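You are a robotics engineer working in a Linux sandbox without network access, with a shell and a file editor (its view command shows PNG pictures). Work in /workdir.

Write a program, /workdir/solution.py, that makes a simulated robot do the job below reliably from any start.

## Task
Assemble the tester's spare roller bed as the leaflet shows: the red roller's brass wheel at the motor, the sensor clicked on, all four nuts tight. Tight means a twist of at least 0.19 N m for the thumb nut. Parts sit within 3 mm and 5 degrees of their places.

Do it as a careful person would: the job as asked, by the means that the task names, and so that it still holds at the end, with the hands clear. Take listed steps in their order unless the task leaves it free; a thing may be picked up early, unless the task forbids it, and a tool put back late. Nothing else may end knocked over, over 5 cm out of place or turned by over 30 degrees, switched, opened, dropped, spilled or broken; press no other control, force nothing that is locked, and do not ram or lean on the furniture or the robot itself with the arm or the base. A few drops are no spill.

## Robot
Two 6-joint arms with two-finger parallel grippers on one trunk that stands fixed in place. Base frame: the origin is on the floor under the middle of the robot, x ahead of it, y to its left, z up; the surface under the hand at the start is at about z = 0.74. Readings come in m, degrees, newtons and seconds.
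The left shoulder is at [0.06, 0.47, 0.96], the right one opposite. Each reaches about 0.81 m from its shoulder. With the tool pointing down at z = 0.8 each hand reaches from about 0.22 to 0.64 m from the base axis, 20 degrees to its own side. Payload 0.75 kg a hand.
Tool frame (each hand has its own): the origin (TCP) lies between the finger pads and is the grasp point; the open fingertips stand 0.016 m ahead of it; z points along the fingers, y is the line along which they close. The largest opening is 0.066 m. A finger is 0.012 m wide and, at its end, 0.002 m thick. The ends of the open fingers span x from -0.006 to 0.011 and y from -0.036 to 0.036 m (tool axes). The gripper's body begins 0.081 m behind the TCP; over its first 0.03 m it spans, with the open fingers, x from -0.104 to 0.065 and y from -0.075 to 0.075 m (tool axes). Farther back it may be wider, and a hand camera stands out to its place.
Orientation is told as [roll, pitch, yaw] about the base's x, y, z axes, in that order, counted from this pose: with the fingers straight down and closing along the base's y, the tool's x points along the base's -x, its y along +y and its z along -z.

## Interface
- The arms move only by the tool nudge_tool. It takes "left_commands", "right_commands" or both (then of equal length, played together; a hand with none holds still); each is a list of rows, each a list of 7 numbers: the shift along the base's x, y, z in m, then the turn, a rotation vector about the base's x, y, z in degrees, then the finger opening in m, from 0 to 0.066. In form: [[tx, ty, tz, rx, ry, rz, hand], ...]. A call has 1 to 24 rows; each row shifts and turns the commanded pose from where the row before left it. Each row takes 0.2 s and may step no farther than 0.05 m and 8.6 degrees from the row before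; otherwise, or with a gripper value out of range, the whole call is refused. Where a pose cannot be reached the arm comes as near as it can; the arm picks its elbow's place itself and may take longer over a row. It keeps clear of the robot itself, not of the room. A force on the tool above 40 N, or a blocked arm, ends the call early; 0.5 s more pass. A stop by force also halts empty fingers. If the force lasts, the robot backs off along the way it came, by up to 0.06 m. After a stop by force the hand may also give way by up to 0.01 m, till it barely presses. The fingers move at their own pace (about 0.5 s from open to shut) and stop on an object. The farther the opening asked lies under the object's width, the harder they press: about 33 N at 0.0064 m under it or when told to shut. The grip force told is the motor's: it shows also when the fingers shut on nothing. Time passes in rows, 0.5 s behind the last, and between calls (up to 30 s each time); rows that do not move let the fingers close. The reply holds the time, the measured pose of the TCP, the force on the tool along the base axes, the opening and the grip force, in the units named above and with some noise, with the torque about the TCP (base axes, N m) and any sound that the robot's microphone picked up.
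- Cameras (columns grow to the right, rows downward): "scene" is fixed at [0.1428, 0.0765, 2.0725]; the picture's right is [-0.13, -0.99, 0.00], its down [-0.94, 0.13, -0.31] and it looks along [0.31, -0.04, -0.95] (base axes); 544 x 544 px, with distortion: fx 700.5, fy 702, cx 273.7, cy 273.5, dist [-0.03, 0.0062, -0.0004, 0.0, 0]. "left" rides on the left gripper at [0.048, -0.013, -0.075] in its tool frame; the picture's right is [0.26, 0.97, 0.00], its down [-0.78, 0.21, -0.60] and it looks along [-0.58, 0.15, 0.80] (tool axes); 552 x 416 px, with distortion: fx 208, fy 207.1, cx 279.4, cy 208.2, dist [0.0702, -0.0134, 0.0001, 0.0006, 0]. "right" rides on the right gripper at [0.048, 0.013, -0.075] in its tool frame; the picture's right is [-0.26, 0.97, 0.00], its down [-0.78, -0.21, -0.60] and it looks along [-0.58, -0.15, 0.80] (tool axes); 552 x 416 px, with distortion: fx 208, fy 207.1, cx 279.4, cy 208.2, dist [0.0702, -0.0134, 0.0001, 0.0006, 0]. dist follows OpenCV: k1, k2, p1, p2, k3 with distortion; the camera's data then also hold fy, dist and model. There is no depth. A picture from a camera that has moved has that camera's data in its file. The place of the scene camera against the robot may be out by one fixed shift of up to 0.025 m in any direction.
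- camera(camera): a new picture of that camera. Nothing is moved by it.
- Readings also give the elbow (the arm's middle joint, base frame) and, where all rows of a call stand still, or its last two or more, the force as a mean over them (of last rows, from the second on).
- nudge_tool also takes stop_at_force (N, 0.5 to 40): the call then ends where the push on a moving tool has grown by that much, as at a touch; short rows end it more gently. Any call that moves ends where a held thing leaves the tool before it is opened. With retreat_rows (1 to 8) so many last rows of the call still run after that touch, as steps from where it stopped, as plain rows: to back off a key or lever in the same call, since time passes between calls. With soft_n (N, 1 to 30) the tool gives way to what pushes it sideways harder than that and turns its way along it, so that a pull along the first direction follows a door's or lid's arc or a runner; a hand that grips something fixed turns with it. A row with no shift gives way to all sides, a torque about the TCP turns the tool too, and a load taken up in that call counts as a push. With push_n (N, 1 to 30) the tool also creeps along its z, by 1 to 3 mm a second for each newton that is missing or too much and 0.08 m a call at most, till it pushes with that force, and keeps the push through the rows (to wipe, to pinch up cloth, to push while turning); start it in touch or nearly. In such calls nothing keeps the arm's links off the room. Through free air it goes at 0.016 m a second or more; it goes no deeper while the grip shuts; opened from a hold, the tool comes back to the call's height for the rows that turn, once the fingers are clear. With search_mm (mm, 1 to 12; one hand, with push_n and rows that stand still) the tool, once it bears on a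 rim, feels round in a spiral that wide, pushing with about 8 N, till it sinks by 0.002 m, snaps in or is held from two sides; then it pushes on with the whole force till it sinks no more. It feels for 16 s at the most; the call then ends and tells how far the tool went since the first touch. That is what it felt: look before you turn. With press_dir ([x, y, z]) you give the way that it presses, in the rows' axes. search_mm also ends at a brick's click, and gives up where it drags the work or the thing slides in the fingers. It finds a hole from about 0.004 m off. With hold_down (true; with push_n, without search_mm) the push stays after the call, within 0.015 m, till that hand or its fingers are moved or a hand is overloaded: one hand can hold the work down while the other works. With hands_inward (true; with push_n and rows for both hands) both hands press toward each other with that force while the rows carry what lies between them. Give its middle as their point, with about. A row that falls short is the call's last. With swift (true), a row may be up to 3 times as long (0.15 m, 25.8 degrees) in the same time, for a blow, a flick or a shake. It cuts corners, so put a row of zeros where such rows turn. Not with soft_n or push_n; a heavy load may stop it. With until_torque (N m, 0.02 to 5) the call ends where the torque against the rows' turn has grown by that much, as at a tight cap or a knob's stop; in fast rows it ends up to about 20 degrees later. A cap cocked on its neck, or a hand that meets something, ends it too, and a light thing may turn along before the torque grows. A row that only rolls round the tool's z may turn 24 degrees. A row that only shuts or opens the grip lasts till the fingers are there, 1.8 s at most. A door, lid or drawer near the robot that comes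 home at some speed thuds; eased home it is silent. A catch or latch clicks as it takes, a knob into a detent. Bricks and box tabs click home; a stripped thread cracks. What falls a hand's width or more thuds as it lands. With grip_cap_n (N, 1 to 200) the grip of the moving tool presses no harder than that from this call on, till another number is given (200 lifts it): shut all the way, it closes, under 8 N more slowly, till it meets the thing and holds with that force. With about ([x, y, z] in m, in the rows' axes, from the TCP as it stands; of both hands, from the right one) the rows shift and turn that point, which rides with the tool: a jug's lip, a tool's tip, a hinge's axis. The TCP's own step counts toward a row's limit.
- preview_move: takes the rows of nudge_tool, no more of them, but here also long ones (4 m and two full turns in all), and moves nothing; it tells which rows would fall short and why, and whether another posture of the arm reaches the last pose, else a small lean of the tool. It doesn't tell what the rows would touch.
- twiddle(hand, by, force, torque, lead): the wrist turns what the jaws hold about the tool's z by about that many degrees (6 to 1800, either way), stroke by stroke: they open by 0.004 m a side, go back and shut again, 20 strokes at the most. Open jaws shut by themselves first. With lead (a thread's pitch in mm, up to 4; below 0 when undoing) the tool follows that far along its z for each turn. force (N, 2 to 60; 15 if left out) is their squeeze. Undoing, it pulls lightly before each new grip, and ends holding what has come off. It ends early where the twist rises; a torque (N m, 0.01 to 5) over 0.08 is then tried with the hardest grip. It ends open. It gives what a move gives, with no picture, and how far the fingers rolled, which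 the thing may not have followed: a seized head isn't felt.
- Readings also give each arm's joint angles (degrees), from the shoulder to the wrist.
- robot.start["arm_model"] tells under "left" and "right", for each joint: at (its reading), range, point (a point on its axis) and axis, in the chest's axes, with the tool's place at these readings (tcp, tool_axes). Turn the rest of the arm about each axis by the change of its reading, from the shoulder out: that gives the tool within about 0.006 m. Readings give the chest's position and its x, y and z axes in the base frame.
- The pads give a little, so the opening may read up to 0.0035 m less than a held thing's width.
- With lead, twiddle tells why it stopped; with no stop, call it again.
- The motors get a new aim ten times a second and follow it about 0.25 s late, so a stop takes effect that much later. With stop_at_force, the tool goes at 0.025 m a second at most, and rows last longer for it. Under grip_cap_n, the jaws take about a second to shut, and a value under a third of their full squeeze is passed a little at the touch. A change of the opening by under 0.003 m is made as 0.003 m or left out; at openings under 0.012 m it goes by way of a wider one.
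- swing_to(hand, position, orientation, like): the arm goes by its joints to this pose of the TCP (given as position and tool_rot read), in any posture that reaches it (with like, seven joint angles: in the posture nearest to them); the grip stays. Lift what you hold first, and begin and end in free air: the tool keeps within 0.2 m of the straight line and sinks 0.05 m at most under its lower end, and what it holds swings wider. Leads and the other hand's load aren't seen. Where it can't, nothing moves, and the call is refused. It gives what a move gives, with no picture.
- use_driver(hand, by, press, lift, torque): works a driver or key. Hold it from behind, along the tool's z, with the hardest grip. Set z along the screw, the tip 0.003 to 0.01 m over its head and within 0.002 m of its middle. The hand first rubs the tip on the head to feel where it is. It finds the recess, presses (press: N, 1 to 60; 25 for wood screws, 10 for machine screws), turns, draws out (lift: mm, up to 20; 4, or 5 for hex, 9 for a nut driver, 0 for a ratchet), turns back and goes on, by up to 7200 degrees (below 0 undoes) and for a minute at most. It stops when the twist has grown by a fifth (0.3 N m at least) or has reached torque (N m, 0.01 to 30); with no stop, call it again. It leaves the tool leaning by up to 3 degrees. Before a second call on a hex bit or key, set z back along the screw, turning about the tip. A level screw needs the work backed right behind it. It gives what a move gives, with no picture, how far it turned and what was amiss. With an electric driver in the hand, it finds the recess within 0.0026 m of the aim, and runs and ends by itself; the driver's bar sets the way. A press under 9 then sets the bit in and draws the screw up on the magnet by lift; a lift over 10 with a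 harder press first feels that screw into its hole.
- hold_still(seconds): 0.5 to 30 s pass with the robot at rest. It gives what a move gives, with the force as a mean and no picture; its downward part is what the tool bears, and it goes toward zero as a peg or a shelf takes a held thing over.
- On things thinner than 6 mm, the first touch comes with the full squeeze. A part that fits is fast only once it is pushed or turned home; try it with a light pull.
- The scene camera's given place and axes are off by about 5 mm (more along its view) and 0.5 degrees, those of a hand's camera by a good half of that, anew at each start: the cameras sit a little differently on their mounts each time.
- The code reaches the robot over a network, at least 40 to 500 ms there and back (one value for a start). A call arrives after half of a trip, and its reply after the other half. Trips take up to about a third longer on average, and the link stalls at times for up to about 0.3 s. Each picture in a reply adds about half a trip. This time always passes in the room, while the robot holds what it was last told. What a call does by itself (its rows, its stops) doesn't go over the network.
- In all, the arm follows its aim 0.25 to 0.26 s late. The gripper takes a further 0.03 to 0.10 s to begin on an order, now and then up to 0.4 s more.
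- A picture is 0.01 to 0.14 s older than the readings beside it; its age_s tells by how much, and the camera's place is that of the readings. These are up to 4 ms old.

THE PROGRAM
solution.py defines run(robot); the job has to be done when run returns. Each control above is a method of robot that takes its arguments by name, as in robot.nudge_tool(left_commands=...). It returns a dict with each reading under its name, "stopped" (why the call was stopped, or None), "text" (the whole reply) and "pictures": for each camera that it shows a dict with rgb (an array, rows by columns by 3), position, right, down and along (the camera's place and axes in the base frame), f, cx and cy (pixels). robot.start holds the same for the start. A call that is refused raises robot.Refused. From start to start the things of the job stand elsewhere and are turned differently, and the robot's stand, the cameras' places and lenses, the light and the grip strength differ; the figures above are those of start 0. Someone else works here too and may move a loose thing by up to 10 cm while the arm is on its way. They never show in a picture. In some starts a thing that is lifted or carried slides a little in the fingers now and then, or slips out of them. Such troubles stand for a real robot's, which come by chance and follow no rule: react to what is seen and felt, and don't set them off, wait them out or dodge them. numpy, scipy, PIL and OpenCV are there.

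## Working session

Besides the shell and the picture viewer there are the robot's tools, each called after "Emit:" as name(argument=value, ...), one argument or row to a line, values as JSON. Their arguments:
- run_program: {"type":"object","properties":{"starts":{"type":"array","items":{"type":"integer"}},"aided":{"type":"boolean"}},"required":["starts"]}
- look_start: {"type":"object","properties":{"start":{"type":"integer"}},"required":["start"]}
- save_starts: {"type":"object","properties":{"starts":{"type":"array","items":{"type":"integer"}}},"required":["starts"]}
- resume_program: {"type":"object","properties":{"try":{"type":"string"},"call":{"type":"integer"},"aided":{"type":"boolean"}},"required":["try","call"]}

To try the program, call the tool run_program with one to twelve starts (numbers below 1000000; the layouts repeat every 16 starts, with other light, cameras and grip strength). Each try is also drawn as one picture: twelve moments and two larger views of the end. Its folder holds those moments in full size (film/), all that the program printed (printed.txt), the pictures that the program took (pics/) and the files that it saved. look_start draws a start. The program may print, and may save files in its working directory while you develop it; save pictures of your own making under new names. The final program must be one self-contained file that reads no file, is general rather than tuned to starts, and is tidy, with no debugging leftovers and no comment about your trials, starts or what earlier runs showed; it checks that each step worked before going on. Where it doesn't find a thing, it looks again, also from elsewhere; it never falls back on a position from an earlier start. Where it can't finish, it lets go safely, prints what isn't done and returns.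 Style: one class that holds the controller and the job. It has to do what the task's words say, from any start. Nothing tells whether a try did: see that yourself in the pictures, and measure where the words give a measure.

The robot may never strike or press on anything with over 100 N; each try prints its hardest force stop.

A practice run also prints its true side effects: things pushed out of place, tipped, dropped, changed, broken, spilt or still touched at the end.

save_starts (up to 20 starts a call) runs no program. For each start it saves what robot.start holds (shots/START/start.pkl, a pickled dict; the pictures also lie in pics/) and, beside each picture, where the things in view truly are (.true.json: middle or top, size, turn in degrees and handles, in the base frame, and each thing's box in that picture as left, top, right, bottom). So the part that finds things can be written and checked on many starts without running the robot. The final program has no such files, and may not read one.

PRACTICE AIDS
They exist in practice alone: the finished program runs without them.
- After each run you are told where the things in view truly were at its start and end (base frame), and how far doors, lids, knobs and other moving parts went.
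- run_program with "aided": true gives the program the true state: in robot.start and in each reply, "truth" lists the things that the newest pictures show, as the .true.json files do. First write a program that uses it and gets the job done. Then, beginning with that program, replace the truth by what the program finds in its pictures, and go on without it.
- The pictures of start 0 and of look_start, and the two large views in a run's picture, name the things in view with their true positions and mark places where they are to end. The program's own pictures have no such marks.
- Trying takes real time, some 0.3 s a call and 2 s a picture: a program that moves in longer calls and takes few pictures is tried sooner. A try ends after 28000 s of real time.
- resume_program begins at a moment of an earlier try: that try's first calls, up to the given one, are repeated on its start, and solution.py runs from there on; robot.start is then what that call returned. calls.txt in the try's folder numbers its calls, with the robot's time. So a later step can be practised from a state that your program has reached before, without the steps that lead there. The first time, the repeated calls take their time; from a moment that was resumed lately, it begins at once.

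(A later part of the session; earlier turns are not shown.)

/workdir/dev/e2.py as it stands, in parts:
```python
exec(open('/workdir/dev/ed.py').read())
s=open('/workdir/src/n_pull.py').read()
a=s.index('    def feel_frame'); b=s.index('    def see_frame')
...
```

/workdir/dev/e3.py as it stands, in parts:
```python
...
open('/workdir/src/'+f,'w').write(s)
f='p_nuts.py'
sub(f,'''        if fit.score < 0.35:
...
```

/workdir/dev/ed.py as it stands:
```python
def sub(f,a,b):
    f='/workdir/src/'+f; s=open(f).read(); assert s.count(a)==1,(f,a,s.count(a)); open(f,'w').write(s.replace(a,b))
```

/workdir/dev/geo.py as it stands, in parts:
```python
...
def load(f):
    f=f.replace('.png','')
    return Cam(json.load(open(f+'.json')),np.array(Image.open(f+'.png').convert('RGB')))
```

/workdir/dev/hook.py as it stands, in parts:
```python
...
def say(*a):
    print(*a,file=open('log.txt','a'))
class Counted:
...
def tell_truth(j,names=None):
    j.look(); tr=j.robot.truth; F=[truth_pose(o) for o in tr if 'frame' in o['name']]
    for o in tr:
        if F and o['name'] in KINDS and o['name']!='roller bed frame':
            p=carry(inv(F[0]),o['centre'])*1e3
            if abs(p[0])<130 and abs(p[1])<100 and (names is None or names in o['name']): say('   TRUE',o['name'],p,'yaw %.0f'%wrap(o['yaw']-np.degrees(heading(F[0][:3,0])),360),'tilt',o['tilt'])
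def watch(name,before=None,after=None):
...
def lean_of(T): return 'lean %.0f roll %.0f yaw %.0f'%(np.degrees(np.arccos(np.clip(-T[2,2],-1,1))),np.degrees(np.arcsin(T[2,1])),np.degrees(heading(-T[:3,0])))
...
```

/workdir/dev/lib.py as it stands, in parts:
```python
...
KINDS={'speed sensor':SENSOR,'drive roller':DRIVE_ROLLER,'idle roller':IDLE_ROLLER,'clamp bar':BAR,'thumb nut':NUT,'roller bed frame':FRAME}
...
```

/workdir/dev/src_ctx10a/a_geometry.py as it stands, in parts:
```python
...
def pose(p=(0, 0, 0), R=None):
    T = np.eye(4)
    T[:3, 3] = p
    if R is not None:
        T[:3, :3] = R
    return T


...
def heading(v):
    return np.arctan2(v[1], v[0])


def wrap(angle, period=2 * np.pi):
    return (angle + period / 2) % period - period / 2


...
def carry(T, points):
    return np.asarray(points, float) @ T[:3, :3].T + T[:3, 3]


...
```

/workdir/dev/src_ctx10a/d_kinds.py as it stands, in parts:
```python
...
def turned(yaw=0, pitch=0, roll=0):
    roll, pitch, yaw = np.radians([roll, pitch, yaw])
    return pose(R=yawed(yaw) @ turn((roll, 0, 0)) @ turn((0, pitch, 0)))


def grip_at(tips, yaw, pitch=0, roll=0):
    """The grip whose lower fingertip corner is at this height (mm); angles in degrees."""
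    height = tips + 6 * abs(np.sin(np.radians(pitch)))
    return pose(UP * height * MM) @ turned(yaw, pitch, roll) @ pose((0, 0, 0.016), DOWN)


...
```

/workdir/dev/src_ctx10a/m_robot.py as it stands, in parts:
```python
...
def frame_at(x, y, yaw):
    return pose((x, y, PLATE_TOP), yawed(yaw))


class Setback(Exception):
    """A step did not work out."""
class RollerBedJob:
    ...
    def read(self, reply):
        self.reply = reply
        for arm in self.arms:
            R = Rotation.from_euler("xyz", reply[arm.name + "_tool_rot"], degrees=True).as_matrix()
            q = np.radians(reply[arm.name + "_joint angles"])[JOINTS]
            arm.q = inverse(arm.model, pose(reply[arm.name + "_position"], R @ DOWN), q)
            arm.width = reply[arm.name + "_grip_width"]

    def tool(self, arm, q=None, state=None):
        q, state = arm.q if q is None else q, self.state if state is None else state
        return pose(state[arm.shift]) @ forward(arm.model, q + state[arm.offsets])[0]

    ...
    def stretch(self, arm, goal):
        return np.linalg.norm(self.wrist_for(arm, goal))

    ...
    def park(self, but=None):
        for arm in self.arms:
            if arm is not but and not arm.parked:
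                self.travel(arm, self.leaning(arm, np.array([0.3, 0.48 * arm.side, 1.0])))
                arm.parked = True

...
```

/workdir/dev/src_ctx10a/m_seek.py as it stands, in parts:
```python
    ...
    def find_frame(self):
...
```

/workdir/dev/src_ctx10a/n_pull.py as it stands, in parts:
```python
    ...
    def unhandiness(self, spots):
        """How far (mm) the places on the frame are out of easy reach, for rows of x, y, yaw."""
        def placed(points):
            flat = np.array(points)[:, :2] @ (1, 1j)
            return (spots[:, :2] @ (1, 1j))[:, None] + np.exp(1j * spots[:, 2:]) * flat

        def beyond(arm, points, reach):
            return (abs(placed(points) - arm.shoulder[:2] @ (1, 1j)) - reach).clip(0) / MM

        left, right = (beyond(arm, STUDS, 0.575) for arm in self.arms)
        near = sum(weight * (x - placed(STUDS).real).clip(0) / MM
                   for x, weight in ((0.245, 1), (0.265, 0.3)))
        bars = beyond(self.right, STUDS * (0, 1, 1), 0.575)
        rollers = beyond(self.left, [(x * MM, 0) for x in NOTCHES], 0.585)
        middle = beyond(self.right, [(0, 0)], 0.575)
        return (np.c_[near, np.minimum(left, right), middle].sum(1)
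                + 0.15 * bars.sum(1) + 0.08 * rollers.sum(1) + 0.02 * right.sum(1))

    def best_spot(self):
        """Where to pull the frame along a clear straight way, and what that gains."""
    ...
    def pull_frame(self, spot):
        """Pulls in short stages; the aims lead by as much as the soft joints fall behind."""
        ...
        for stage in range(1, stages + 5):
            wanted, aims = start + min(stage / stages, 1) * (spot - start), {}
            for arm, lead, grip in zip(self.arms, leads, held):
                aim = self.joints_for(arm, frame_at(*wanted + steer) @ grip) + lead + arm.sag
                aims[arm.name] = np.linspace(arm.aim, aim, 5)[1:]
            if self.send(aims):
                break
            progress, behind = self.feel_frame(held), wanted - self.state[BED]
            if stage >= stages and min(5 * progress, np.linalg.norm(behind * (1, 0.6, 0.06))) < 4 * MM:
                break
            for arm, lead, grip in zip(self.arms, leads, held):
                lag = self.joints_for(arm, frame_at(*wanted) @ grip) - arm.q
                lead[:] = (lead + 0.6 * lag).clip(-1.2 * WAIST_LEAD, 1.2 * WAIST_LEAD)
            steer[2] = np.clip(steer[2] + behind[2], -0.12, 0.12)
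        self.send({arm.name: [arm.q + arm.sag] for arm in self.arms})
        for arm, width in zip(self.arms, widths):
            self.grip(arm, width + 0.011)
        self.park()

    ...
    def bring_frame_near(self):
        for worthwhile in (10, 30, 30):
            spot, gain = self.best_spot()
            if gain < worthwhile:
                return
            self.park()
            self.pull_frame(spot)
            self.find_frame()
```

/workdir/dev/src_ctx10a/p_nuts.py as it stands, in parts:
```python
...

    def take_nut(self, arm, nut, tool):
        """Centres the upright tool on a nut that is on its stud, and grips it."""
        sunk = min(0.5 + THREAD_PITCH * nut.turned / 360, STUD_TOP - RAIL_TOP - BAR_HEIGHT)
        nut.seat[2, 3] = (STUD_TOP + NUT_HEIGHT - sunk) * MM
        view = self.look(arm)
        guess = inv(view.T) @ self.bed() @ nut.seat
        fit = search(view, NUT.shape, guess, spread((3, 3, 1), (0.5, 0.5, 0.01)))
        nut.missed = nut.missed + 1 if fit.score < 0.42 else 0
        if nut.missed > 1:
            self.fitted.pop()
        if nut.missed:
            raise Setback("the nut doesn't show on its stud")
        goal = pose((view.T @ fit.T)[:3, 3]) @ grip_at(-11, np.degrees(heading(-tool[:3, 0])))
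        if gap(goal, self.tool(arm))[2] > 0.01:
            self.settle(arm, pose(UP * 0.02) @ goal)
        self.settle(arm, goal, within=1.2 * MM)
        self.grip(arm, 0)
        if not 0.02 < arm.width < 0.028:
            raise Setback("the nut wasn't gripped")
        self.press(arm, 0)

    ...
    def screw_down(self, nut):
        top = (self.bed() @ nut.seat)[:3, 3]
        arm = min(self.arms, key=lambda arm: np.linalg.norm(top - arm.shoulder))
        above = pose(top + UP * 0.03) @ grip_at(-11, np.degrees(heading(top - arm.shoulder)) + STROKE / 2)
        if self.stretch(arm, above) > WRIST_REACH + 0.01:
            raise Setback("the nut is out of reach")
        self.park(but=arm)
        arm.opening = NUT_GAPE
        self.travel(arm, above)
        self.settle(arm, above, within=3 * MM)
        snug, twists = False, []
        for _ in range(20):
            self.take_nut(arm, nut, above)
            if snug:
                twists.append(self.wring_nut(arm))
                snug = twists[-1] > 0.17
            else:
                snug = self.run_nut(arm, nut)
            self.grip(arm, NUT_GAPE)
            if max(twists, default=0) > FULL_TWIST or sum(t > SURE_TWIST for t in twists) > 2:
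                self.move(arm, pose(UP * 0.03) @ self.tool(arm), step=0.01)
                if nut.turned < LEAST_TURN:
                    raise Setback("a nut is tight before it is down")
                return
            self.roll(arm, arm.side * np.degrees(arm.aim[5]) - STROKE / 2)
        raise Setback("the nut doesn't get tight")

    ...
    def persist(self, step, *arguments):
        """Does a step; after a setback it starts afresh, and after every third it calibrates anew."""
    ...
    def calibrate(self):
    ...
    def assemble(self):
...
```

```bash
cd /workdir; cat > /tmp/e.py <<'EOF'
import sys; sys.path.insert(0,'dev')
from ed import sub
sub('n_pull.py','''            return (abs(placed(points) - arm.shoulder[:2] @ (1, 1j)) - reach).clip(0) / MM

        left, right = (beyond(arm, STUDS, 0.575) for arm in self.arms)
''','''            shoulder = arm.shoulder + self.state[arm.shift]
            return (abs(placed(points) - shoulder[:2] @ (1, 1j)) - reach).clip(0) / MM

        left, right = (beyond(arm, STUDS, 0.565) for arm in self.arms)
        far = np.minimum(left, right) ** 2 / 20
''')
sub('n_pull.py','np.c_[near, np.minimum(left, right), middle]','np.c_[near, far, middle]')
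sub('n_pull.py','''            if stage >= stages and min(5 * progress, np.linalg.norm(behind * (1, 0.6, 0.06))) < 4 * MM:
                break
''','''            stuck = stage > stages + 1 and progress < 0.8 * MM
            if stuck or stage >= stages and np.linalg.norm(behind * (1, 0.8, 0.06)) < 4 * MM:
                break
''')
sub('n_pull.py','''            steer[2] = np.clip(steer[2] + behind[2], -0.12, 0.12)
''','''            steer = np.clip(steer + behind * (0, 0.6, 1), (0, -0.02, -0.12), (0, 0.02, 0.12))
''')
sub('p_nuts.py','''    def take_nut(self, arm, nut, tool):
        """Centres the upright tool on a nut that is on its stud, and grips it."""''','''    def stroke_grip(self, arm, top):
        """The grip that a stroke begins with: upright, or leaning a little where the arm is too short."""
        outward = heading(top - arm.shoulder)
        for lean in range(5):
            grip = turned(np.degrees(outward), -lean) @ grip_at(-11, STROKE / 2)
            if self.stretch(arm, pose(top + UP * 0.03) @ grip) < WRIST_REACH + 0.008:
                return grip
        raise Setback("the nut is out of reach")

    def take_nut(self, arm, nut, grip):
        """Centres the tool on a nut that is on its stud, and grips it."""''')
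sub('p_nuts.py','''@ grip_at(-11, np.degrees(heading(-tool[:3, 0])))''','''@ grip''')
sub('p_nuts.py','''        above = pose(top + UP * 0.03) @ grip_at(-11, np.degrees(heading(top - arm.shoulder)) + STROKE / 2)
        if self.stretch(arm, above) > WRIST_REACH + 0.01:
            raise Setback("the nut is out of reach")
''','''        grip = self.stroke_grip(arm, top)
        above = pose(top + UP * 0.03) @ grip
''')
sub('p_nuts.py','self.take_nut(arm, nut, above)','self.take_nut(arm, nut, grip)')
EOF
python3 /tmp/e.py
cat > dev/t73.py <<'EOF'
exec(open('/workdir/dev/lib.py').read())
class Un(pickle.Unpickler):
    def persistent_load(s,n): return KINDS[n]
seen=set()
for d in sorted(sum([glob.glob('/workdir/runs/%s_start*'%r) for r in sys.argv[1:]],[]),key=lambda d:int(d.split('start')[1])%16):
    L=open(d+'/log.txt').read().splitlines(); n0=int(d.split('start')[1])
    ck=[l.split()[0] for l in L if 'bring_frame_near ====' in l][0]
    j=RollerBedJob.__new__(RollerBedJob); vars(j).update(Un(open(d+'/ck_%s.pkl'%ck,'rb')).load()[0])
    spots=[l for l in L if 'best_spot' in l]; t=np.array(re.findall(r'\[([^\]]*)\]',spots[0])[1].split(),float)
    s,g=j.best_spot(); S=carry(frame_at(*s),STUDS); r=np.min([np.linalg.norm((S-a.shoulder-j.state[a.shift])[:,:2],axis=1) for a in j.arms],0)
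    print(d[14:],'L%d'%(n0%16),'old',t,'new',(s*(1e3,1e3,57.3)).round(),'gain %.0f reach %.0f unh %.1f'%(g,r.max()*1e3,j.unhandiness(s[None])[0]))
a=j.left; top=np.array([0.47,0.03,0.81]); g=j.stroke_grip(a,top); print(g, j.stretch(a,pose(top)@g))
EOF
mkdir -p /tmp/w; cd /tmp/w; python3 /workdir/dev/t73.py 042 043
```

```text
042_start96 L0 old [ 0.33  0.02 -1.57] new [325.  20. -90.] gain 765 reach 508 unh 7.3
043_start112 L0 old [ 0.33  0.03 -1.57] new [325.  25. -90.] gain 793 reach 513 unh 9.2
042_start97 L1 old [ 0.36 -0.   -3.14] new [ 355.    0. -180.] gain 1668 reach 567 unh 17.5
043_start113 L1 old [ 0.36 -0.   -3.14] new [ 355.    0. -180.] gain 1668 reach 568 unh 17.9
042_start98 L2 old [ 0.33  0.02 -1.57] new [325.  20. -90.] gain 81 reach 509 unh 7.6
043_start114 L2 old [ 0.33  0.02 -1.57] new [325.  20. -90.] gain 79 reach 509 unh 7.7
042_start99 L3 old [ 0.33  0.   -1.57] new [330.   0. -90.] gain 322 reach 500 unh 4.0
043_start115 L3 old [ 0.33  0.   -1.57] new [330.   0. -90.] gain 316 reach 500 unh 4.0
042_start100 L4 old [ 0.36 -0.    0.  ] new [355.   0.   0.] gain 3249 reach 567 unh 16.6
043_start116 L4 old [ 0.36 -0.   -0.  ] new [355.   0.  -0.] gain 3244 reach 567 unh 16.7
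042_start101 L5 old [ 0.36 -0.    3.14] new [355.   0. 180.] gain 359 reach 568 unh 18.1
042_start103 L7 old [ 0.33  0.03 -1.57] new [325.  25. -90.] gain 1904 reach 514 unh 9.4
043_start119 L7 old [ 0.33  0.03 -1.57] new [325.  30. -90.] gain 1867 reach 517 unh 10.4
042_start105 L9 old [ 0.33 -0.08 -1.57] new [330. -80. -90.] gain 2104 reach 558 unh 12.1
043_start121 L9 old [ 0.33 -0.08 -1.57] new [330. -80. -90.] gain 2090 reach 558 unh 11.9
043_start122 L10 old [ 0.35 -0.02  0.  ] new [345. -20.   0.] gain 3443 reach 575 unh 21.9
042_start108 L12 old [ 0.36 -0.    0.  ] new [355.  -5.   0.] gain 2324 reach 572 unh 19.5
043_start124 L12 old [ 0.36 -0.   -0.  ] new [355.  -5.  -0.] gain 2282 reach 572 unh 18.7
042_start93 L13 old [ 0.33  0.   -1.57] new [330.   0. -90.] gain 224 reach 498 unh 4.0
043_start109 L13 old [ 0.33  0.   -1.57] new [330.   0. -90.] gain 228 reach 498 unh 3.9
042_start94 L14 old [ 0.36 -0.01 -0.  ] new [350. -10.  -0.] gain 722 reach 572 unh 18.6
043_start110 L14 old [ 0.36 -0.01  0.  ] new [350. -10.   0.] gain 730 reach 571 unh 18.6
042_start95 L15 old [0.33 0.   1.57] new [330.   0.  90.] gain 491 reach 497 unh 3.7
043_start111 L15 old [0.33 0.   1.57] new [330.   0.  90.] gain 473 reach 497 unh 3.7
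[[ 0.22 -0.97  0.04 -0.  ]
 [-0.97 -0.22 -0.04  0.  ]
 [ 0.05 -0.03 -1.    0.  ]
 [ 0.    0.    0.    1.  ]] 0.5925187520496001
```

```bash
cd /workdir; cat > dev/x6.py <<'EOF'
exec(open('/workdir/dev/hook.py').read())
def run(robot):
    global JOB
    JOB=j=RollerBedJob(Counted(robot)); j.persist(j.bring_frame_near)
    S=carry(j.bed(),STUDS); r=np.min([np.linalg.norm((S-a.shoulder-j.state[a.shift])[:,:2],axis=1) for a in j.arms],0)
    say('END reach %.0f near %.0f'%(r.max()*1e3,S[:,0].min()*1e3),(j.state[BED]*(1e3,1e3,57.3)).round(1))
EOF
echo "exec(open('/workdir/dev/x6.py').read())" > solution.py
```

```text
(no output)
```

Emit:
run_program(
  starts=[110,122,101,94,106,117,113,116,124,112,121,119],
  aided=true,
)

```text
start 110: the program ran to its end; ended at 155 s after 76 calls; force stops 0; side effects: none; picture: runs/044_start110/film.png
truly, at the start (base frame, m): roller bed frame middle [0.459, -0.049, 0.77], turned -7.0 degrees; drive roller middle [0.55, 0.204, 0.759], turned -80.0 degrees; idle roller middle [0.525, 0.298, 0.759], turned -80.0 degrees; idle roller middle [0.534, 0.25, 0.759], turned -80.0 degrees; idle roller middle [0.55, 0.156, 0.759], turned -80.0 degrees; clamp bar middle [0.527, -0.367, 0.758], turned 79.0 degrees; clamp bar middle [0.606, -0.388, 0.758], turned 78.0 degrees; speed sensor middle [0.455, -0.435, 0.756], turned -90.0 degrees; thumb nut middle [0.465, -0.233, 0.751], turned 90.0 degrees; thumb nut middle [0.443, -0.285, 0.751], turned 90.0 degrees; thumb nut middle [0.428, -0.328, 0.751], turned 90.0 degrees; thumb nut middle [0.386, -0.398, 0.747], turned 30.0 degrees; roller tray middle [0.538, 0.226, 0.748], turned -80.0 degrees; clamp tray middle [0.51, -0.335, 0.746], turned -90.0 degrees
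truly, at the end (base frame, m): roller bed frame middle [0.35, -0.004, 0.77], turned -6.0 degrees; drive roller middle [0.55, 0.204, 0.759], turned -80.0 degrees; idle roller middle [0.525, 0.298, 0.759], turned -80.0 degrees; idle roller middle [0.534, 0.25, 0.759], turned -80.0 degrees; idle roller middle [0.55, 0.156, 0.759], turned -80.0 degrees; clamp bar middle [0.527, -0.367, 0.758], turned 79.0 degrees; clamp bar middle [0.606, -0.388, 0.758], turned 78.0 degrees; speed sensor middle [0.455, -0.435, 0.756], turned -90.0 degrees; thumb nut middle [0.465, -0.233, 0.751], turned 90.0 degrees; thumb nut middle [0.443, -0.285, 0.751], turned 90.0 degrees; thumb nut middle [0.428, -0.328, 0.751], turned 90.0 degrees; thumb nut middle [0.386, -0.398, 0.747], turned 30.0 degrees; playmat middle [0.486, 0.462, 0.76], its own corners [[0.415, 0.556, 0.745], [0.432, 0.379, 0.746], [0.558, 0.367, 0.778], [0.546, 0.556, 0.745]], 29% lying open; mat tray middle [0.485, 0.465, 0.757], turned -90.0 degrees; clamp tray middle [0.51, -0.335, 0.746], turned -90.0 degrees; roller tray middle [0.538, 0.226, 0.748], turned -80.0 degrees

start 122: the program ran to its end; ended at 125 s after 58 calls; force stops 0; side effects: none; picture: runs/044_start122/film.png
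truly, at the start (base frame, m): roller bed frame middle [0.576, -0.051, 0.77], turned 17.0 degrees; drive roller middle [0.546, 0.184, 0.759], turned -93.0 degrees; idle roller middle [0.542, 0.28, 0.759], turned -93.0 degrees; idle roller middle [0.54, 0.232, 0.759], turned -93.0 degrees; idle roller middle [0.535, 0.136, 0.759], turned -93.0 degrees; clamp bar middle [0.577, -0.447, 0.758], turned -88.0 degrees; clamp bar middle [0.67, -0.345, 0.757], turned -72.0 degrees; speed sensor middle [0.375, -0.423, 0.752], turned 63.0 degrees; thumb nut middle [0.515, -0.233, 0.751], turned 90.0 degrees; thumb nut middle [0.493, -0.285, 0.751], turned 90.0 degrees; thumb nut middle [0.436, -0.352, 0.747], turned -28.0 degrees; thumb nut middle [0.471, -0.412, 0.751], turned 68.0 degrees; roller tray middle [0.539, 0.207, 0.748], turned -93.0 degrees
truly, at the end (base frame, m): roller bed frame middle [0.353, -0.008, 0.77], turned -1.0 degrees; drive roller middle [0.546, 0.184, 0.759], turned -93.0 degrees; idle roller middle [0.542, 0.28, 0.759], turned -93.0 degrees; idle roller middle [0.54, 0.232, 0.759], turned -93.0 degrees; idle roller middle [0.535, 0.136, 0.759], turned -93.0 degrees; clamp bar middle [0.577, -0.447, 0.758], turned -88.0 degrees; clamp bar middle [0.67, -0.345, 0.757], turned -72.0 degrees; speed sensor middle [0.375, -0.423, 0.752], turned 63.0 degrees; thumb nut middle [0.515, -0.233, 0.751], turned 90.0 degrees; thumb nut middle [0.493, -0.285, 0.751], turned 90.0 degrees; thumb nut middle [0.436, -0.352, 0.747], turned -28.0 degrees; thumb nut middle [0.471, -0.412, 0.751], turned 68.0 degrees; playmat middle [0.536, 0.462, 0.76], its own corners [[0.465, 0.556, 0.745], [0.482, 0.379, 0.746], [0.608, 0.367, 0.778], [0.596, 0.556, 0.745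]], 29% lying open; mat tray middle [0.535, 0.465, 0.757], turned -90.0 degrees; clamp tray middle [0.56, -0.335, 0.746], turned -90.0 degrees; roller tray middle [0.539, 0.207, 0.748], turned -93.0 degrees

start 101: the program ran to its end; ended at 111 s after 51 calls; force stops 0; side effects: none; picture: runs/044_start101/film.png
truly, at the start (base frame, m): roller bed frame middle [0.417, 0.027, 0.77], turned 178.0 degrees; drive roller middle [0.554, 0.239, 0.759], turned -89.0 degrees; idle roller middle [0.545, 0.334, 0.759], turned -89.0 degrees; idle roller middle [0.546, 0.286, 0.759], turned -89.0 degrees; idle roller middle [0.547, 0.19, 0.759], turned -89.0 degrees; clamp bar middle [0.524, -0.264, 0.758], turned 97.0 degrees; clamp bar middle [0.58, -0.285, 0.758], turned -90.0 degrees; speed sensor middle [0.455, -0.385, 0.756], turned -90.0 degrees; thumb nut middle [0.465, -0.183, 0.751], turned 90.0 degrees; thumb nut middle [0.443, -0.235, 0.751], turned 90.0 degrees; thumb nut middle [0.448, -0.332, 0.751], turned -92.0 degrees; thumb nut middle [0.363, -0.344, 0.747], turned -167.0 degrees; clamp tray middle [0.51, -0.285, 0.746], turned -90.0 degrees; roller tray middle [0.546, 0.261, 0.748], turned -89.0 degrees; roller bed leaflet middle [0.794, -0.107, 0.873], turned -89.0 degrees
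truly, at the end (base frame, m): roller bed frame middle [0.364, -0.001, 0.77], turned -175.0 degrees; drive roller middle [0.554, 0.239, 0.759], turned -89.0 degrees; idle roller middle [0.545, 0.334, 0.759], turned -89.0 degrees; idle roller middle [0.546, 0.286, 0.759], turned -89.0 degrees; idle roller middle [0.547, 0.19, 0.759], turned -89.0 degrees; clamp bar middle [0.524, -0.264, 0.758], turned 97.0 degrees; clamp bar middle [0.58, -0.285, 0.758], turned -90.0 degrees; speed sensor middle [0.455, -0.385, 0.756], turned -90.0 degrees; thumb nut middle [0.465, -0.183, 0.751], turned 90.0 degrees; thumb nut middle [0.443, -0.235, 0.751], turned 90.0 degrees; thumb nut middle [0.448, -0.332, 0.751], turned -92.0 degrees; thumb nut middle [0.363, -0.344, 0.747], turned -167.0 degrees; playmat middle [0.486, 0.512, 0.76], its own corners [[0.415, 0.606, 0.745], [0.432, 0.429, 0.746], [0.558, 0.417, 0.778], [0.546, 0.606, 0.745]], 29% lying open; mat tray middle [0.485, 0.515, 0.757], turned -90.0 degrees; clamp tray middle [0.51, -0.285, 0.746], turned -90.0 degrees; roller tray middle [0.546, 0.261, 0.748], turned -89.0 degrees

start 94: the program ran to its end; ended at 170 s after 78 calls; force stops 0; side effects: none; picture: runs/044_start94/film.png
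truly, at the start (base frame, m): roller bed frame middle [0.459, -0.05, 0.77], turned -7.0 degrees; drive roller middle [0.55, 0.204, 0.759], turned -80.0 degrees; idle roller middle [0.525, 0.297, 0.759], turned -80.0 degrees; idle roller middle [0.534, 0.25, 0.759], turned -80.0 degrees; idle roller middle [0.55, 0.156, 0.759], turned -80.0 degrees; clamp bar middle [0.527, -0.367, 0.758], turned 79.0 degrees; clamp bar middle [0.606, -0.388, 0.758], turned 78.0 degrees; speed sensor middle [0.455, -0.435, 0.756], turned -90.0 degrees; thumb nut middle [0.465, -0.233, 0.751], turned 90.0 degrees; thumb nut middle [0.443, -0.285, 0.751], turned 90.0 degrees; thumb nut middle [0.428, -0.328, 0.751], turned 90.0 degrees; thumb nut middle [0.386, -0.398, 0.747], turned 30.0 degrees; clamp tray middle [0.51, -0.335, 0.746], turned -90.0 degrees; roller tray middle [0.538, 0.225, 0.748], turned -80.0 degrees
truly, at the end (base frame, m): roller bed frame middle [0.348, -0.004, 0.77], turned -5.0 degrees; drive roller middle [0.55, 0.204, 0.759], turned -80.0 degrees; idle roller middle [0.525, 0.297, 0.759], turned -80.0 degrees; idle roller middle [0.534, 0.25, 0.759], turned -80.0 degrees; idle roller middle [0.55, 0.156, 0.759], turned -80.0 degrees; clamp bar middle [0.527, -0.367, 0.758], turned 79.0 degrees; clamp bar middle [0.606, -0.388, 0.758], turned 78.0 degrees; speed sensor middle [0.455, -0.435, 0.756], turned -90.0 degrees; thumb nut middle [0.465, -0.233, 0.751], turned 90.0 degrees; thumb nut middle [0.443, -0.285, 0.751], turned 90.0 degrees; thumb nut middle [0.428, -0.328, 0.751], turned 90.0 degrees; thumb nut middle [0.386, -0.398, 0.747], turned 30.0 degrees; playmat middle [0.486, 0.462, 0.76], its own corners [[0.415, 0.556, 0.745], [0.433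, 0.378, 0.746], [0.558, 0.367, 0.778], [0.546, 0.556, 0.745]], 29% lying open; mat tray middle [0.485, 0.465, 0.757], turned -90.0 degrees; clamp tray middle [0.51, -0.335, 0.746], turned -90.0 degrees; roller tray middle [0.538, 0.225, 0.748], turned -80.0 degrees

start 106: the program ran to its end; ended at 131 s after 60 calls; force stops 0; side effects: none; picture: runs/044_start106/film.png
truly, at the start (base frame, m): roller bed frame middle [0.576, -0.051, 0.77], turned 17.0 degrees; drive roller middle [0.546, 0.183, 0.759], turned -93.0 degrees; idle roller middle [0.543, 0.28, 0.759], turned -93.0 degrees; idle roller middle [0.54, 0.232, 0.759], turned -93.0 degrees; idle roller middle [0.535, 0.136, 0.759], turned -93.0 degrees; clamp bar middle [0.577, -0.447, 0.758], turned -88.0 degrees; clamp bar middle [0.67, -0.346, 0.757], turned -72.0 degrees; speed sensor middle [0.375, -0.423, 0.752], turned 63.0 degrees; thumb nut middle [0.515, -0.233, 0.751], turned 90.0 degrees; thumb nut middle [0.493, -0.285, 0.751], turned 90.0 degrees; thumb nut middle [0.436, -0.352, 0.747], turned -28.0 degrees; thumb nut middle [0.471, -0.412, 0.751], turned 68.0 degrees; clamp tray middle [0.56, -0.335, 0.746], turned -90.0 degrees
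truly, at the end (base frame, m): roller bed frame middle [0.354, -0.012, 0.77], turned -1.0 degrees; drive roller middle [0.546, 0.183, 0.759], turned -93.0 degrees; idle roller middle [0.543, 0.28, 0.759], turned -93.0 degrees; idle roller middle [0.54, 0.232, 0.759], turned -93.0 degrees; idle roller middle [0.535, 0.136, 0.759], turned -93.0 degrees; clamp bar middle [0.577, -0.447, 0.758], turned -88.0 degrees; clamp bar middle [0.67, -0.346, 0.757], turned -72.0 degrees; speed sensor middle [0.375, -0.423, 0.752], turned 63.0 degrees; thumb nut middle [0.515, -0.233, 0.751], turned 90.0 degrees; thumb nut middle [0.493, -0.285, 0.751], turned 90.0 degrees; thumb nut middle [0.436, -0.352, 0.747], turned -28.0 degrees; thumb nut middle [0.471, -0.412, 0.751], turned 68.0 degrees; playmat middle [0.536, 0.462, 0.76], its own corners [[0.465, 0.556, 0.745], [0.483, 0.378, 0.746], [0.608, 0.367, 0.778], [0.596, 0.556, 0.745]], 29% lying open; mat tray middle [0.535, 0.465, 0.757], turned -90.0 degrees; clamp tray middle [0.56, -0.335, 0.746], turned -90.0 degrees; roller tray middle [0.539, 0.207, 0.748], turned -93.0 degrees

start 117: the program ran to its end; ended at 107 s after 50 calls; force stops 0; side effects: none; picture: runs/044_start117/film.png
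truly, at the start (base frame, m): roller bed frame middle [0.417, 0.027, 0.77], turned 178.0 degrees; drive roller middle [0.554, 0.239, 0.759], turned -89.0 degrees; idle roller middle [0.545, 0.334, 0.759], turned -89.0 degrees; idle roller middle [0.546, 0.286, 0.759], turned -89.0 degrees; idle roller middle [0.547, 0.19, 0.759], turned -89.0 degrees; clamp bar middle [0.524, -0.264, 0.758], turned 97.0 degrees; clamp bar middle [0.58, -0.285, 0.758], turned -90.0 degrees; speed sensor middle [0.455, -0.385, 0.756], turned -90.0 degrees; thumb nut middle [0.465, -0.183, 0.751], turned 90.0 degrees; thumb nut middle [0.443, -0.235, 0.751], turned 90.0 degrees; thumb nut middle [0.448, -0.332, 0.751], turned -92.0 degrees; thumb nut middle [0.363, -0.344, 0.747], turned -167.0 degrees; clamp tray middle [0.51, -0.285, 0.746], turned -90.0 degrees; roller bed leaflet middle [0.794, -0.107, 0.873], turned -89.0 degrees
truly, at the end (base frame, m): roller bed frame middle [0.365, -0.004, 0.77], turned -176.0 degrees; drive roller middle [0.554, 0.239, 0.759], turned -89.0 degrees; idle roller middle [0.545, 0.334, 0.759], turned -89.0 degrees; idle roller middle [0.546, 0.286, 0.759], turned -89.0 degrees; idle roller middle [0.547, 0.19, 0.759], turned -89.0 degrees; clamp bar middle [0.524, -0.264, 0.758], turned 97.0 degrees; clamp bar middle [0.58, -0.285, 0.758], turned -90.0 degrees; speed sensor middle [0.455, -0.385, 0.756], turned -90.0 degrees; thumb nut middle [0.465, -0.183, 0.751], turned 90.0 degrees; thumb nut middle [0.443, -0.235, 0.751], turned 90.0 degrees; thumb nut middle [0.448, -0.332, 0.751], turned -92.0 degrees; thumb nut middle [0.363, -0.344, 0.747], turned -167.0 degrees; playmat middle [0.486, 0.512, 0.76], its own corners [[0.415, 0.606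, 0.745], [0.432, 0.429, 0.746], [0.558, 0.417, 0.778], [0.546, 0.606, 0.745]], 29% lying open; mat tray middle [0.485, 0.515, 0.757], turned -90.0 degrees; clamp tray middle [0.51, -0.285, 0.746], turned -90.0 degrees; roller tray middle [0.546, 0.261, 0.748], turned -89.0 degrees

start 113: the program ran to its end; ended at 133 s after 62 calls; force stops 0; side effects: none; picture: runs/044_start113/film.png
truly, at the start (base frame, m): roller bed frame middle [0.515, -0.01, 0.77], turned -171.0 degrees; drive roller middle [0.529, 0.25, 0.759], turned -77.0 degrees; idle roller middle [0.5, 0.342, 0.759], turned -77.0 degrees; idle roller middle [0.511, 0.295, 0.759], turned -77.0 degrees; idle roller middle [0.533, 0.202, 0.759], turned -77.0 degrees; clamp bar middle [0.53, -0.285, 0.758], turned -90.0 degrees; clamp bar middle [0.58, -0.285, 0.758], turned -90.0 degrees; speed sensor middle [0.455, -0.385, 0.756], turned -90.0 degrees; thumb nut middle [0.465, -0.183, 0.751], turned 90.0 degrees; thumb nut middle [0.443, -0.235, 0.751], turned 90.0 degrees; thumb nut middle [0.465, -0.287, 0.751], turned 90.0 degrees; thumb nut middle [0.392, -0.339, 0.747], turned 19.0 degrees; clamp tray middle [0.51, -0.285, 0.746], turned -90.0 degrees; roller tray middle [0.517, 0.271, 0.748], turned -77.0 degrees
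truly, at the end (base frame, m): roller bed frame middle [0.36, -0.023, 0.77], turned 180.0 degrees; drive roller middle [0.529, 0.25, 0.759], turned -77.0 degrees; idle roller middle [0.5, 0.342, 0.759], turned -77.0 degrees; idle roller middle [0.511, 0.295, 0.759], turned -77.0 degrees; idle roller middle [0.533, 0.202, 0.759], turned -77.0 degrees; clamp bar middle [0.53, -0.285, 0.758], turned -90.0 degrees; clamp bar middle [0.58, -0.285, 0.758], turned -90.0 degrees; speed sensor middle [0.455, -0.385, 0.756], turned -90.0 degrees; thumb nut middle [0.465, -0.183, 0.751], turned 90.0 degrees; thumb nut middle [0.443, -0.235, 0.751], turned 90.0 degrees; thumb nut middle [0.465, -0.287, 0.751], turned 90.0 degrees; thumb nut middle [0.392, -0.339, 0.747], turned 19.0 degrees; playmat middle [0.486, 0.512, 0.76], its own corners [[0.415, 0.606, 0.745], [0.433, 0.428, 0.746], [0.558, 0.417, 0.778], [0.546, 0.606, 0.745]], 29% lying open; mat tray middle [0.485, 0.515, 0.757], turned -90.0 degrees; roller tray middle [0.517, 0.271, 0.748], turned -77.0 degrees; clamp tray middle [0.51, -0.285, 0.746], turned -90.0 degrees

start 116: the program ran to its end; ended at 195 s after 79 calls; force stops 0; side effects: none; picture: runs/044_start116/film.png
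truly, at the start (base frame, m): roller bed frame middle [0.573, 0.027, 0.77], turned 5.0 degrees; drive roller middle [0.568, 0.295, 0.759], turned -87.0 degrees; idle roller middle [0.556, 0.39, 0.759], turned -87.0 degrees; idle roller middle [0.558, 0.342, 0.759], turned -87.0 degrees; idle roller middle [0.562, 0.247, 0.759], turned -87.0 degrees; clamp bar middle [0.522, -0.264, 0.758], turned -89.0 degrees; clamp bar middle [0.625, -0.26, 0.756], turned -112.0 degrees; speed sensor middle [0.348, -0.315, 0.752], turned -136.0 degrees; thumb nut middle [0.465, -0.133, 0.751], turned 90.0 degrees; thumb nut middle [0.443, -0.185, 0.751], turned 90.0 degrees; thumb nut middle [0.451, -0.226, 0.751], turned 167.0 degrees; thumb nut middle [0.353, -0.232, 0.747], turned -62.0 degrees; clamp tray middle [0.51, -0.235, 0.746], turned -90.0 degrees
truly, at the end (base frame, m): roller bed frame middle [0.354, 0.017, 0.77], turned -1.0 degrees; drive roller middle [0.568, 0.295, 0.759], turned -87.0 degrees; idle roller middle [0.556, 0.39, 0.759], turned -87.0 degrees; idle roller middle [0.558, 0.342, 0.759], turned -87.0 degrees; idle roller middle [0.562, 0.247, 0.759], turned -87.0 degrees; clamp bar middle [0.522, -0.264, 0.758], turned -89.0 degrees; clamp bar middle [0.625, -0.26, 0.756], turned -112.0 degrees; speed sensor middle [0.348, -0.315, 0.752], turned -136.0 degrees; thumb nut middle [0.465, -0.133, 0.751], turned 90.0 degrees; thumb nut middle [0.443, -0.185, 0.751], turned 90.0 degrees; thumb nut middle [0.451, -0.226, 0.751], turned 167.0 degrees; thumb nut middle [0.353, -0.232, 0.747], turned -62.0 degrees; playmat middle [0.486, 0.562, 0.76], its own corners [[0.415, 0.656, 0.745], [0.433, 0.478, 0.746], [0.558, 0.467, 0.778], [0.546, 0.656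, 0.745]], 29% lying open; mat tray middle [0.485, 0.565, 0.757], turned -90.0 degrees; roller tray middle [0.559, 0.317, 0.748], turned -87.0 degrees; clamp tray middle [0.51, -0.235, 0.746], turned -90.0 degrees

start 124: the program ran to its end; ended at 104 s after 51 calls; force stops 0; side effects: none; picture: runs/044_start124/film.png
truly, at the start (base frame, m): roller bed frame middle [0.537, 0.038, 0.77], turned 10.0 degrees; drive roller middle [0.561, 0.272, 0.759], turned -93.0 degrees; idle roller middle [0.559, 0.368, 0.759], turned -93.0 degrees; idle roller middle [0.556, 0.321, 0.759], turned -93.0 degrees; idle roller middle [0.551, 0.225, 0.759], turned -93.0 degrees; clamp bar middle [0.517, -0.296, 0.758], turned -75.0 degrees; clamp bar middle [0.633, -0.231, 0.746], turned 87.0 degrees; speed sensor middle [0.307, -0.311, 0.752], turned 171.0 degrees; thumb nut middle [0.465, -0.133, 0.751], turned 90.0 degrees; thumb nut middle [0.443, -0.185, 0.751], turned 90.0 degrees; thumb nut middle [0.309, -0.236, 0.747], turned 48.0 degrees; thumb nut middle [0.362, -0.24, 0.747], turned 172.0 degrees; clamp tray middle [0.51, -0.235, 0.746], turned -90.0 degrees; roller tray middle [0.555, 0.296, 0.748], turned -93.0 degrees
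truly, at the end (base frame, m): roller bed frame middle [0.364, 0.011, 0.77], turned 0.0 degrees; drive roller middle [0.561, 0.272, 0.759], turned -93.0 degrees; idle roller middle [0.559, 0.368, 0.759], turned -93.0 degrees; idle roller middle [0.556, 0.321, 0.759], turned -93.0 degrees; idle roller middle [0.551, 0.225, 0.759], turned -93.0 degrees; clamp bar middle [0.517, -0.296, 0.758], turned -75.0 degrees; clamp bar middle [0.633, -0.231, 0.746], turned 87.0 degrees; speed sensor middle [0.307, -0.311, 0.752], turned 171.0 degrees; thumb nut middle [0.465, -0.133, 0.751], turned 90.0 degrees; thumb nut middle [0.443, -0.185, 0.751], turned 90.0 degrees; thumb nut middle [0.309, -0.236, 0.747], turned 48.0 degrees; thumb nut middle [0.362, -0.24, 0.747], turned 172.0 degrees; playmat middle [0.486, 0.562, 0.76], its own corners [[0.415, 0.656, 0.745], [0.433, 0.478, 0.746], [0.558, 0.467, 0.778], [0.546, 0.656, 0.745]], 29% lying open; mat tray middle [0.485, 0.565, 0.757], turned -90.0 degrees; red plug middle [0.295, 0.782, 0.746], turned 0.0 degrees; roller tray middle [0.555, 0.296, 0.748], turned -93.0 degrees

start 112: the program ran to its end; ended at 112 s after 52 calls; force stops 0; side effects: none; picture: runs/044_start112/film.png
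truly, at the start (base frame, m): roller bed frame middle [0.536, 0.031, 0.77], turned -90.0 degrees; drive roller middle [0.612, 0.284, 0.759], turned -83.0 degrees; idle roller middle [0.593, 0.378, 0.759], turned -83.0 degrees; idle roller middle [0.599, 0.331, 0.759], turned -83.0 degrees; idle roller middle [0.61, 0.235, 0.759], turned -83.0 degrees; clamp bar middle [0.58, -0.235, 0.758], turned -90.0 degrees; clamp bar middle [0.661, -0.219, 0.758], turned 108.0 degrees; speed sensor middle [0.479, -0.35, 0.756], turned -95.0 degrees; thumb nut middle [0.515, -0.133, 0.751], turned 90.0 degrees; thumb nut middle [0.493, -0.185, 0.751], turned 90.0 degrees; thumb nut middle [0.436, -0.257, 0.747], turned -140.0 degrees; thumb nut middle [0.493, -0.289, 0.751], turned 90.0 degrees; clamp tray middle [0.56, -0.235, 0.746], turned -90.0 degrees; roller tray middle [0.602, 0.306, 0.748], turned -83.0 degrees
truly, at the end (base frame, m): roller bed frame middle [0.344, 0.023, 0.77], turned -90.0 degrees; drive roller middle [0.612, 0.284, 0.759], turned -83.0 degrees; idle roller middle [0.593, 0.378, 0.759], turned -83.0 degrees; idle roller middle [0.599, 0.331, 0.759], turned -83.0 degrees; idle roller middle [0.61, 0.235, 0.759], turned -83.0 degrees; clamp bar middle [0.58, -0.235, 0.758], turned -90.0 degrees; clamp bar middle [0.661, -0.219, 0.758], turned 108.0 degrees; speed sensor middle [0.479, -0.35, 0.756], turned -95.0 degrees; thumb nut middle [0.515, -0.133, 0.751], turned 90.0 degrees; thumb nut middle [0.493, -0.185, 0.751], turned 90.0 degrees; thumb nut middle [0.436, -0.257, 0.747], turned -140.0 degrees; thumb nut middle [0.493, -0.289, 0.751], turned 90.0 degrees; playmat middle [0.536, 0.562, 0.76], its own corners [[0.465, 0.656, 0.745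], [0.483, 0.478, 0.746], [0.608, 0.467, 0.778], [0.596, 0.656, 0.745]], 29% lying open; mat tray middle [0.535, 0.565, 0.757], turned -90.0 degrees; roller tray middle [0.602, 0.306, 0.748], turned -83.0 degrees; clamp tray middle [0.56, -0.235, 0.746], turned -90.0 degrees

start 121: the program ran to its end; ended at 127 s after 53 calls; force stops 0; side effects: none; picture: runs/044_start121/film.png
truly, at the start (base frame, m): roller bed frame middle [0.572, -0.105, 0.77], turned -97.0 degrees; drive roller middle [0.522, 0.128, 0.759], turned -93.0 degrees; idle roller middle [0.518, 0.225, 0.759], turned -93.0 degrees; idle roller middle [0.516, 0.177, 0.759], turned -93.0 degrees; idle roller middle [0.512, 0.081, 0.759], turned -93.0 degrees; clamp bar middle [0.58, -0.385, 0.758], turned -90.0 degrees; clamp bar middle [0.654, -0.367, 0.755], turned 90.0 degrees; speed sensor middle [0.38, -0.456, 0.752], turned 153.0 degrees; thumb nut middle [0.515, -0.283, 0.751], turned 90.0 degrees; thumb nut middle [0.493, -0.335, 0.751], turned 90.0 degrees; thumb nut middle [0.437, -0.359, 0.747], turned -6.0 degrees; thumb nut middle [0.518, -0.485, 0.751], turned 159.0 degrees; roller tray middle [0.515, 0.152, 0.748], turned -93.0 degrees; clamp tray middle [0.56, -0.385, 0.746], turned -90.0 degrees
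truly, at the end (base frame, m): roller bed frame middle [0.347, -0.079, 0.77], turned -91.0 degrees; drive roller middle [0.522, 0.128, 0.759], turned -93.0 degrees; idle roller middle [0.518, 0.225, 0.759], turned -93.0 degrees; idle roller middle [0.516, 0.177, 0.759], turned -93.0 degrees; idle roller middle [0.512, 0.081, 0.759], turned -93.0 degrees; clamp bar middle [0.58, -0.385, 0.758], turned -90.0 degrees; clamp bar middle [0.654, -0.367, 0.755], turned 90.0 degrees; speed sensor middle [0.38, -0.456, 0.752], turned 153.0 degrees; thumb nut middle [0.515, -0.283, 0.751], turned 90.0 degrees; thumb nut middle [0.493, -0.335, 0.751], turned 90.0 degrees; thumb nut middle [0.437, -0.359, 0.747], turned -6.0 degrees; thumb nut middle [0.518, -0.485, 0.751], turned 159.0 degrees; playmat middle [0.536, 0.412, 0.76], its own corners [[0.465, 0.506, 0.745], [0.483, 0.328, 0.746], [0.608, 0.317, 0.778], [0.596, 0.506, 0.745]], 29% lying open; mat tray middle [0.535, 0.415, 0.757], turned -90.0 degrees; clamp tray middle [0.56, -0.385, 0.746], turned -90.0 degrees

start 119: the program ran to its end; ended at 110 s after 54 calls; force stops 0; side effects: none; picture: runs/044_start119/film.png
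truly, at the start (base frame, m): roller bed frame middle [0.591, 0.05, 0.77], turned -102.0 degrees; drive roller middle [0.559, 0.309, 0.759], turned -90.0 degrees; idle roller middle [0.551, 0.405, 0.759], turned -90.0 degrees; idle roller middle [0.551, 0.357, 0.759], turned -90.0 degrees; idle roller middle [0.552, 0.261, 0.759], turned -90.0 degrees; clamp bar middle [0.58, -0.235, 0.758], turned -90.0 degrees; clamp bar middle [0.642, -0.3, 0.758], turned -99.0 degrees; speed sensor middle [0.505, -0.335, 0.756], turned -90.0 degrees; thumb nut middle [0.515, -0.133, 0.751], turned 90.0 degrees; thumb nut middle [0.493, -0.185, 0.751], turned 90.0 degrees; thumb nut middle [0.372, -0.249, 0.747], turned 130.0 degrees; thumb nut middle [0.31, -0.261, 0.747], turned 9.0 degrees; roller tray middle [0.551, 0.332, 0.748], turned -90.0 degrees; clamp tray middle [0.56, -0.235, 0.746], turned -90.0 degrees
truly, at the end (base frame, m): roller bed frame middle [0.348, 0.032, 0.77], turned -90.0 degrees; drive roller middle [0.559, 0.309, 0.759], turned -90.0 degrees; idle roller middle [0.551, 0.405, 0.759], turned -90.0 degrees; idle roller middle [0.551, 0.357, 0.759], turned -90.0 degrees; idle roller middle [0.552, 0.261, 0.759], turned -90.0 degrees; clamp bar middle [0.58, -0.235, 0.758], turned -90.0 degrees; clamp bar middle [0.642, -0.3, 0.758], turned -99.0 degrees; speed sensor middle [0.505, -0.335, 0.756], turned -90.0 degrees; thumb nut middle [0.515, -0.133, 0.751], turned 90.0 degrees; thumb nut middle [0.493, -0.185, 0.751], turned 90.0 degrees; thumb nut middle [0.372, -0.249, 0.747], turned 130.0 degrees; thumb nut middle [0.31, -0.261, 0.747], turned 9.0 degrees; playmat middle [0.536, 0.562, 0.76], its own corners [[0.465, 0.656, 0.745], [0.483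, 0.478, 0.746], [0.608, 0.467, 0.778], [0.596, 0.656, 0.745]], 29% lying open; mat tray middle [0.535, 0.565, 0.757], turned -90.0 degrees; roller tray middle [0.551, 0.332, 0.748], turned -90.0 degrees; clamp tray middle [0.56, -0.235, 0.746], turned -90.0 degrees
```

```bash
cd /workdir; for d in runs/044_*; do echo $d $(grep -c best_spot $d/log.txt) $(grep -c SETBACK $d/log.txt) $(grep END $d/log.txt); done; for s in 110 101 116; do echo == $s; grep -E "best_spot|feel_frame|SETBACK|STOPPED|TEXT" runs/044_start$s/log.txt | cut -c1-150; done
```

```text
runs/044_start101 2 0 END reach 589 near 259 [361.6 11. 184.7]
runs/044_start106 2 0 END reach 590 near 257 [355.9 -26.5 -1.3]
runs/044_start110 3 0 END reach 589 near 248 [351.8 -17. -5.7]
runs/044_start112 2 0 END reach 516 near 266 [326.7 25.8 -89.9]
runs/044_start113 2 0 END reach 578 near 264 [ 362. 6.5 -179.7]
runs/044_start116 3 0 END reach 571 near 256 [354.9 -2. -0.7]
runs/044_start117 2 0 END reach 584 near 259 [360.1 9.4 183.1]
runs/044_start119 2 0 END reach 522 near 270 [331.3 32. -90.4]
runs/044_start121 2 0 END reach 563 near 273 [335.3 -78.8 -90.8]
runs/044_start122 2 0 END reach 589 near 257 [356.2 -25.9 -1.1]
runs/044_start124 2 0 END reach 574 near 261 [359.4 -2.8 -0.5]
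runs/044_start94 3 0 END reach 585 near 249 [351.4 -15.3 -4.7]
== 110
23   best_spot -> [ 0.46 -0.06 -0.12] [ 0.35 -0.01  0.  ] 730.8
35   feel_frame -> [450.2 -57.1  -7.6] [ 20. -11.   0.] [16. -4.  0.]
36   feel_frame -> [428.4 -46.6  -7.1] [20. -9. -1.] [19.  4. -3.]
37   feel_frame -> [404.9 -36.3  -5.5] [22. -7. -2.] [18.  1. -5.]
38   feel_frame -> [379.9 -27.2  -5.6] [23. -6. -1.] [16.  2. -3.]
39   feel_frame -> [360.5 -18.4  -5.4] [22. -4.  3.] [18. -1. -2.]
40   feel_frame -> [356.4 -16.8  -5.2] [21. -9.  4.] [  7. -10.  -0.]
41   feel_frame -> [354.6 -15.3  -5.4] [20. -7.  6.] [ 9. -8.  1.]
42   feel_frame -> [354.6 -15.3  -5.4] [21. -7. 10.] [11. -2. -5.]
50   best_spot -> [ 0.36 -0.02 -0.09] [ 0.35 -0.01  0.  ] 35.5
64   feel_frame -> [355.3 -21.6  -5.5] [ 14. -15.  -3.] [  2. -14.   3.]
65   feel_frame -> [353.4 -17.6  -5.7] [ 16. -13.  -3.] [ -1. -14.   5.]
66   feel_frame -> [352.6 -15.9  -5.7] [ 18. -18.  -7.] [ -2. -13.   6.]
67   feel_frame -> [350.9 -11.7  -5.6] [ 16. -11.  -6.] [ -0. -11.   7.]
68   feel_frame -> [350.8 -10.6  -5.5] [16. -6. -5.] [ 2. -2.  5.]
76   best_spot -> [ 0.35 -0.02 -0.1 ] [ 0.35 -0.01  0.  ] 25.3
== 101
24   best_spot -> [0.42 0.04 3.11] [0.36 0.   3.14] 357.3
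37   feel_frame -> [407.3  33.  180.5] [14.  8.  2.] [12.  8. -0.]
38   feel_frame -> [385.6  18.7 183. ] [11. 11.  9.] [18. 10. -6.]
39   feel_frame -> [365.5   8.  184. ] [11.  9.  2.] [20.  8.  0.]
40   feel_frame -> [361.1   5.7 184.1] [ 5. 14.  3.] [16.  1.  4.]
41 STOPPED stopped in row 4 (right hand): the held thing left the tool; the commanded pose is now the measured one ['persist', 'bring_frame_near', 'pu
51   best_spot -> [0.36 0.01 3.22] [0.36 0.   3.14] 27.8
== 116
23   best_spot -> [0.58 0.01 0.09] [ 0.36  0.   -0.  ] 3245.5
41   feel_frame -> [562.2   7.2   4. ] [21. -5. -1.] [24. 10. -0.]
42   feel_frame -> [534.8   5.5   3.1] [22. -6.  0.] [21.  8.  1.]
43   feel_frame -> [509.4   4.9   3.1] [ 25. -11.  -4.] [15.  3.  3.]
44   feel_frame -> [484.    5.8   3.3] [22. -5. -3.] [17.  3.  1.]
45   feel_frame -> [459.3   3.8   2.3] [23. -4. -2.] [18.  2.  1.]
46   feel_frame -> [434.8   1.8   1.4] [23. -5. -7.] [19.  5.  0.]
47   feel_frame -> [408.3   0.9   0.8] [19.  2.  4.] [19.  5. -2.]
48 STOPPED stopped in row 4 (left hand): the arm was blocked; the commanded pose is now the measured one ['persist', 'bring_frame_near', 'pull_frame',
58   best_spot -> [0.4 0.  0. ] [0.36 0.   0.  ] 100.9
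69   feel_frame -> [387.3  -0.2  -0.2] [18. -5. -7.] [16.  1.  0.]
70   feel_frame -> [367.1  -1.4  -0.9] [21. -6. -3.] [20.  2.  0.]
71   feel_frame -> [354.5  -0.9  -0.6] [20. -3.  1.] [12. -6.  1.]
79   best_spot -> [ 0.35 -0.   -0.01] [ 0.36  0.   -0.  ] 1.0
```

```bash
cd /workdir; cat > /tmp/e.py <<'EOF'
import sys; sys.path.insert(0,'dev')
from ed import sub
sub('n_pull.py','(0, -0.02, -0.12), (0, 0.02, 0.12))','(0, -0.012, -0.12), (0, 0.012, 0.12))')
sub('n_pull.py','(10, 30, 30)','(10, 45, 45)')
EOF
python3 /tmp/e.py
cat > dev/x7.py <<'EOF'
exec(open('/workdir/dev/hook.py').read())
watch('stroke_grip',None,lambda s,r,a,t:(a.name,lean_of(r),'reach %.0f'%(np.linalg.norm((t-a.shoulder-s.state[a.shift])[:2])*1e3)))
def run(robot):
    global JOB
    JOB=j=RollerBedJob(Counted(robot)); rng=np.random.default_rng(int(robot.start['pictures']['scene']['rgb'].sum()))
    X=rng.uniform(0.39,0.408)
    def near():
        h=j.state[BED]; j.park(); j.pull_frame(np.array([X,0,h[2]-wrap(h[2],np.pi/2)])); j.find_frame()
    j.bring_frame_near=lambda:(near() if j.state[BED][0]>0.43 else None)
    j.calibrate()
    s=1 if np.cos(j.state[BED][2])>0 else -1
    LEAFLET[:]=[(k,T) for k,T in LEAFLET if k is BAR or k is NUT and T[0,3]*s>0]
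    j.assemble(); tell_truth(j); say('END',X)
EOF
echo "exec(open('/workdir/dev/x7.py').read())" > solution.py
```

```text
(no output)
```

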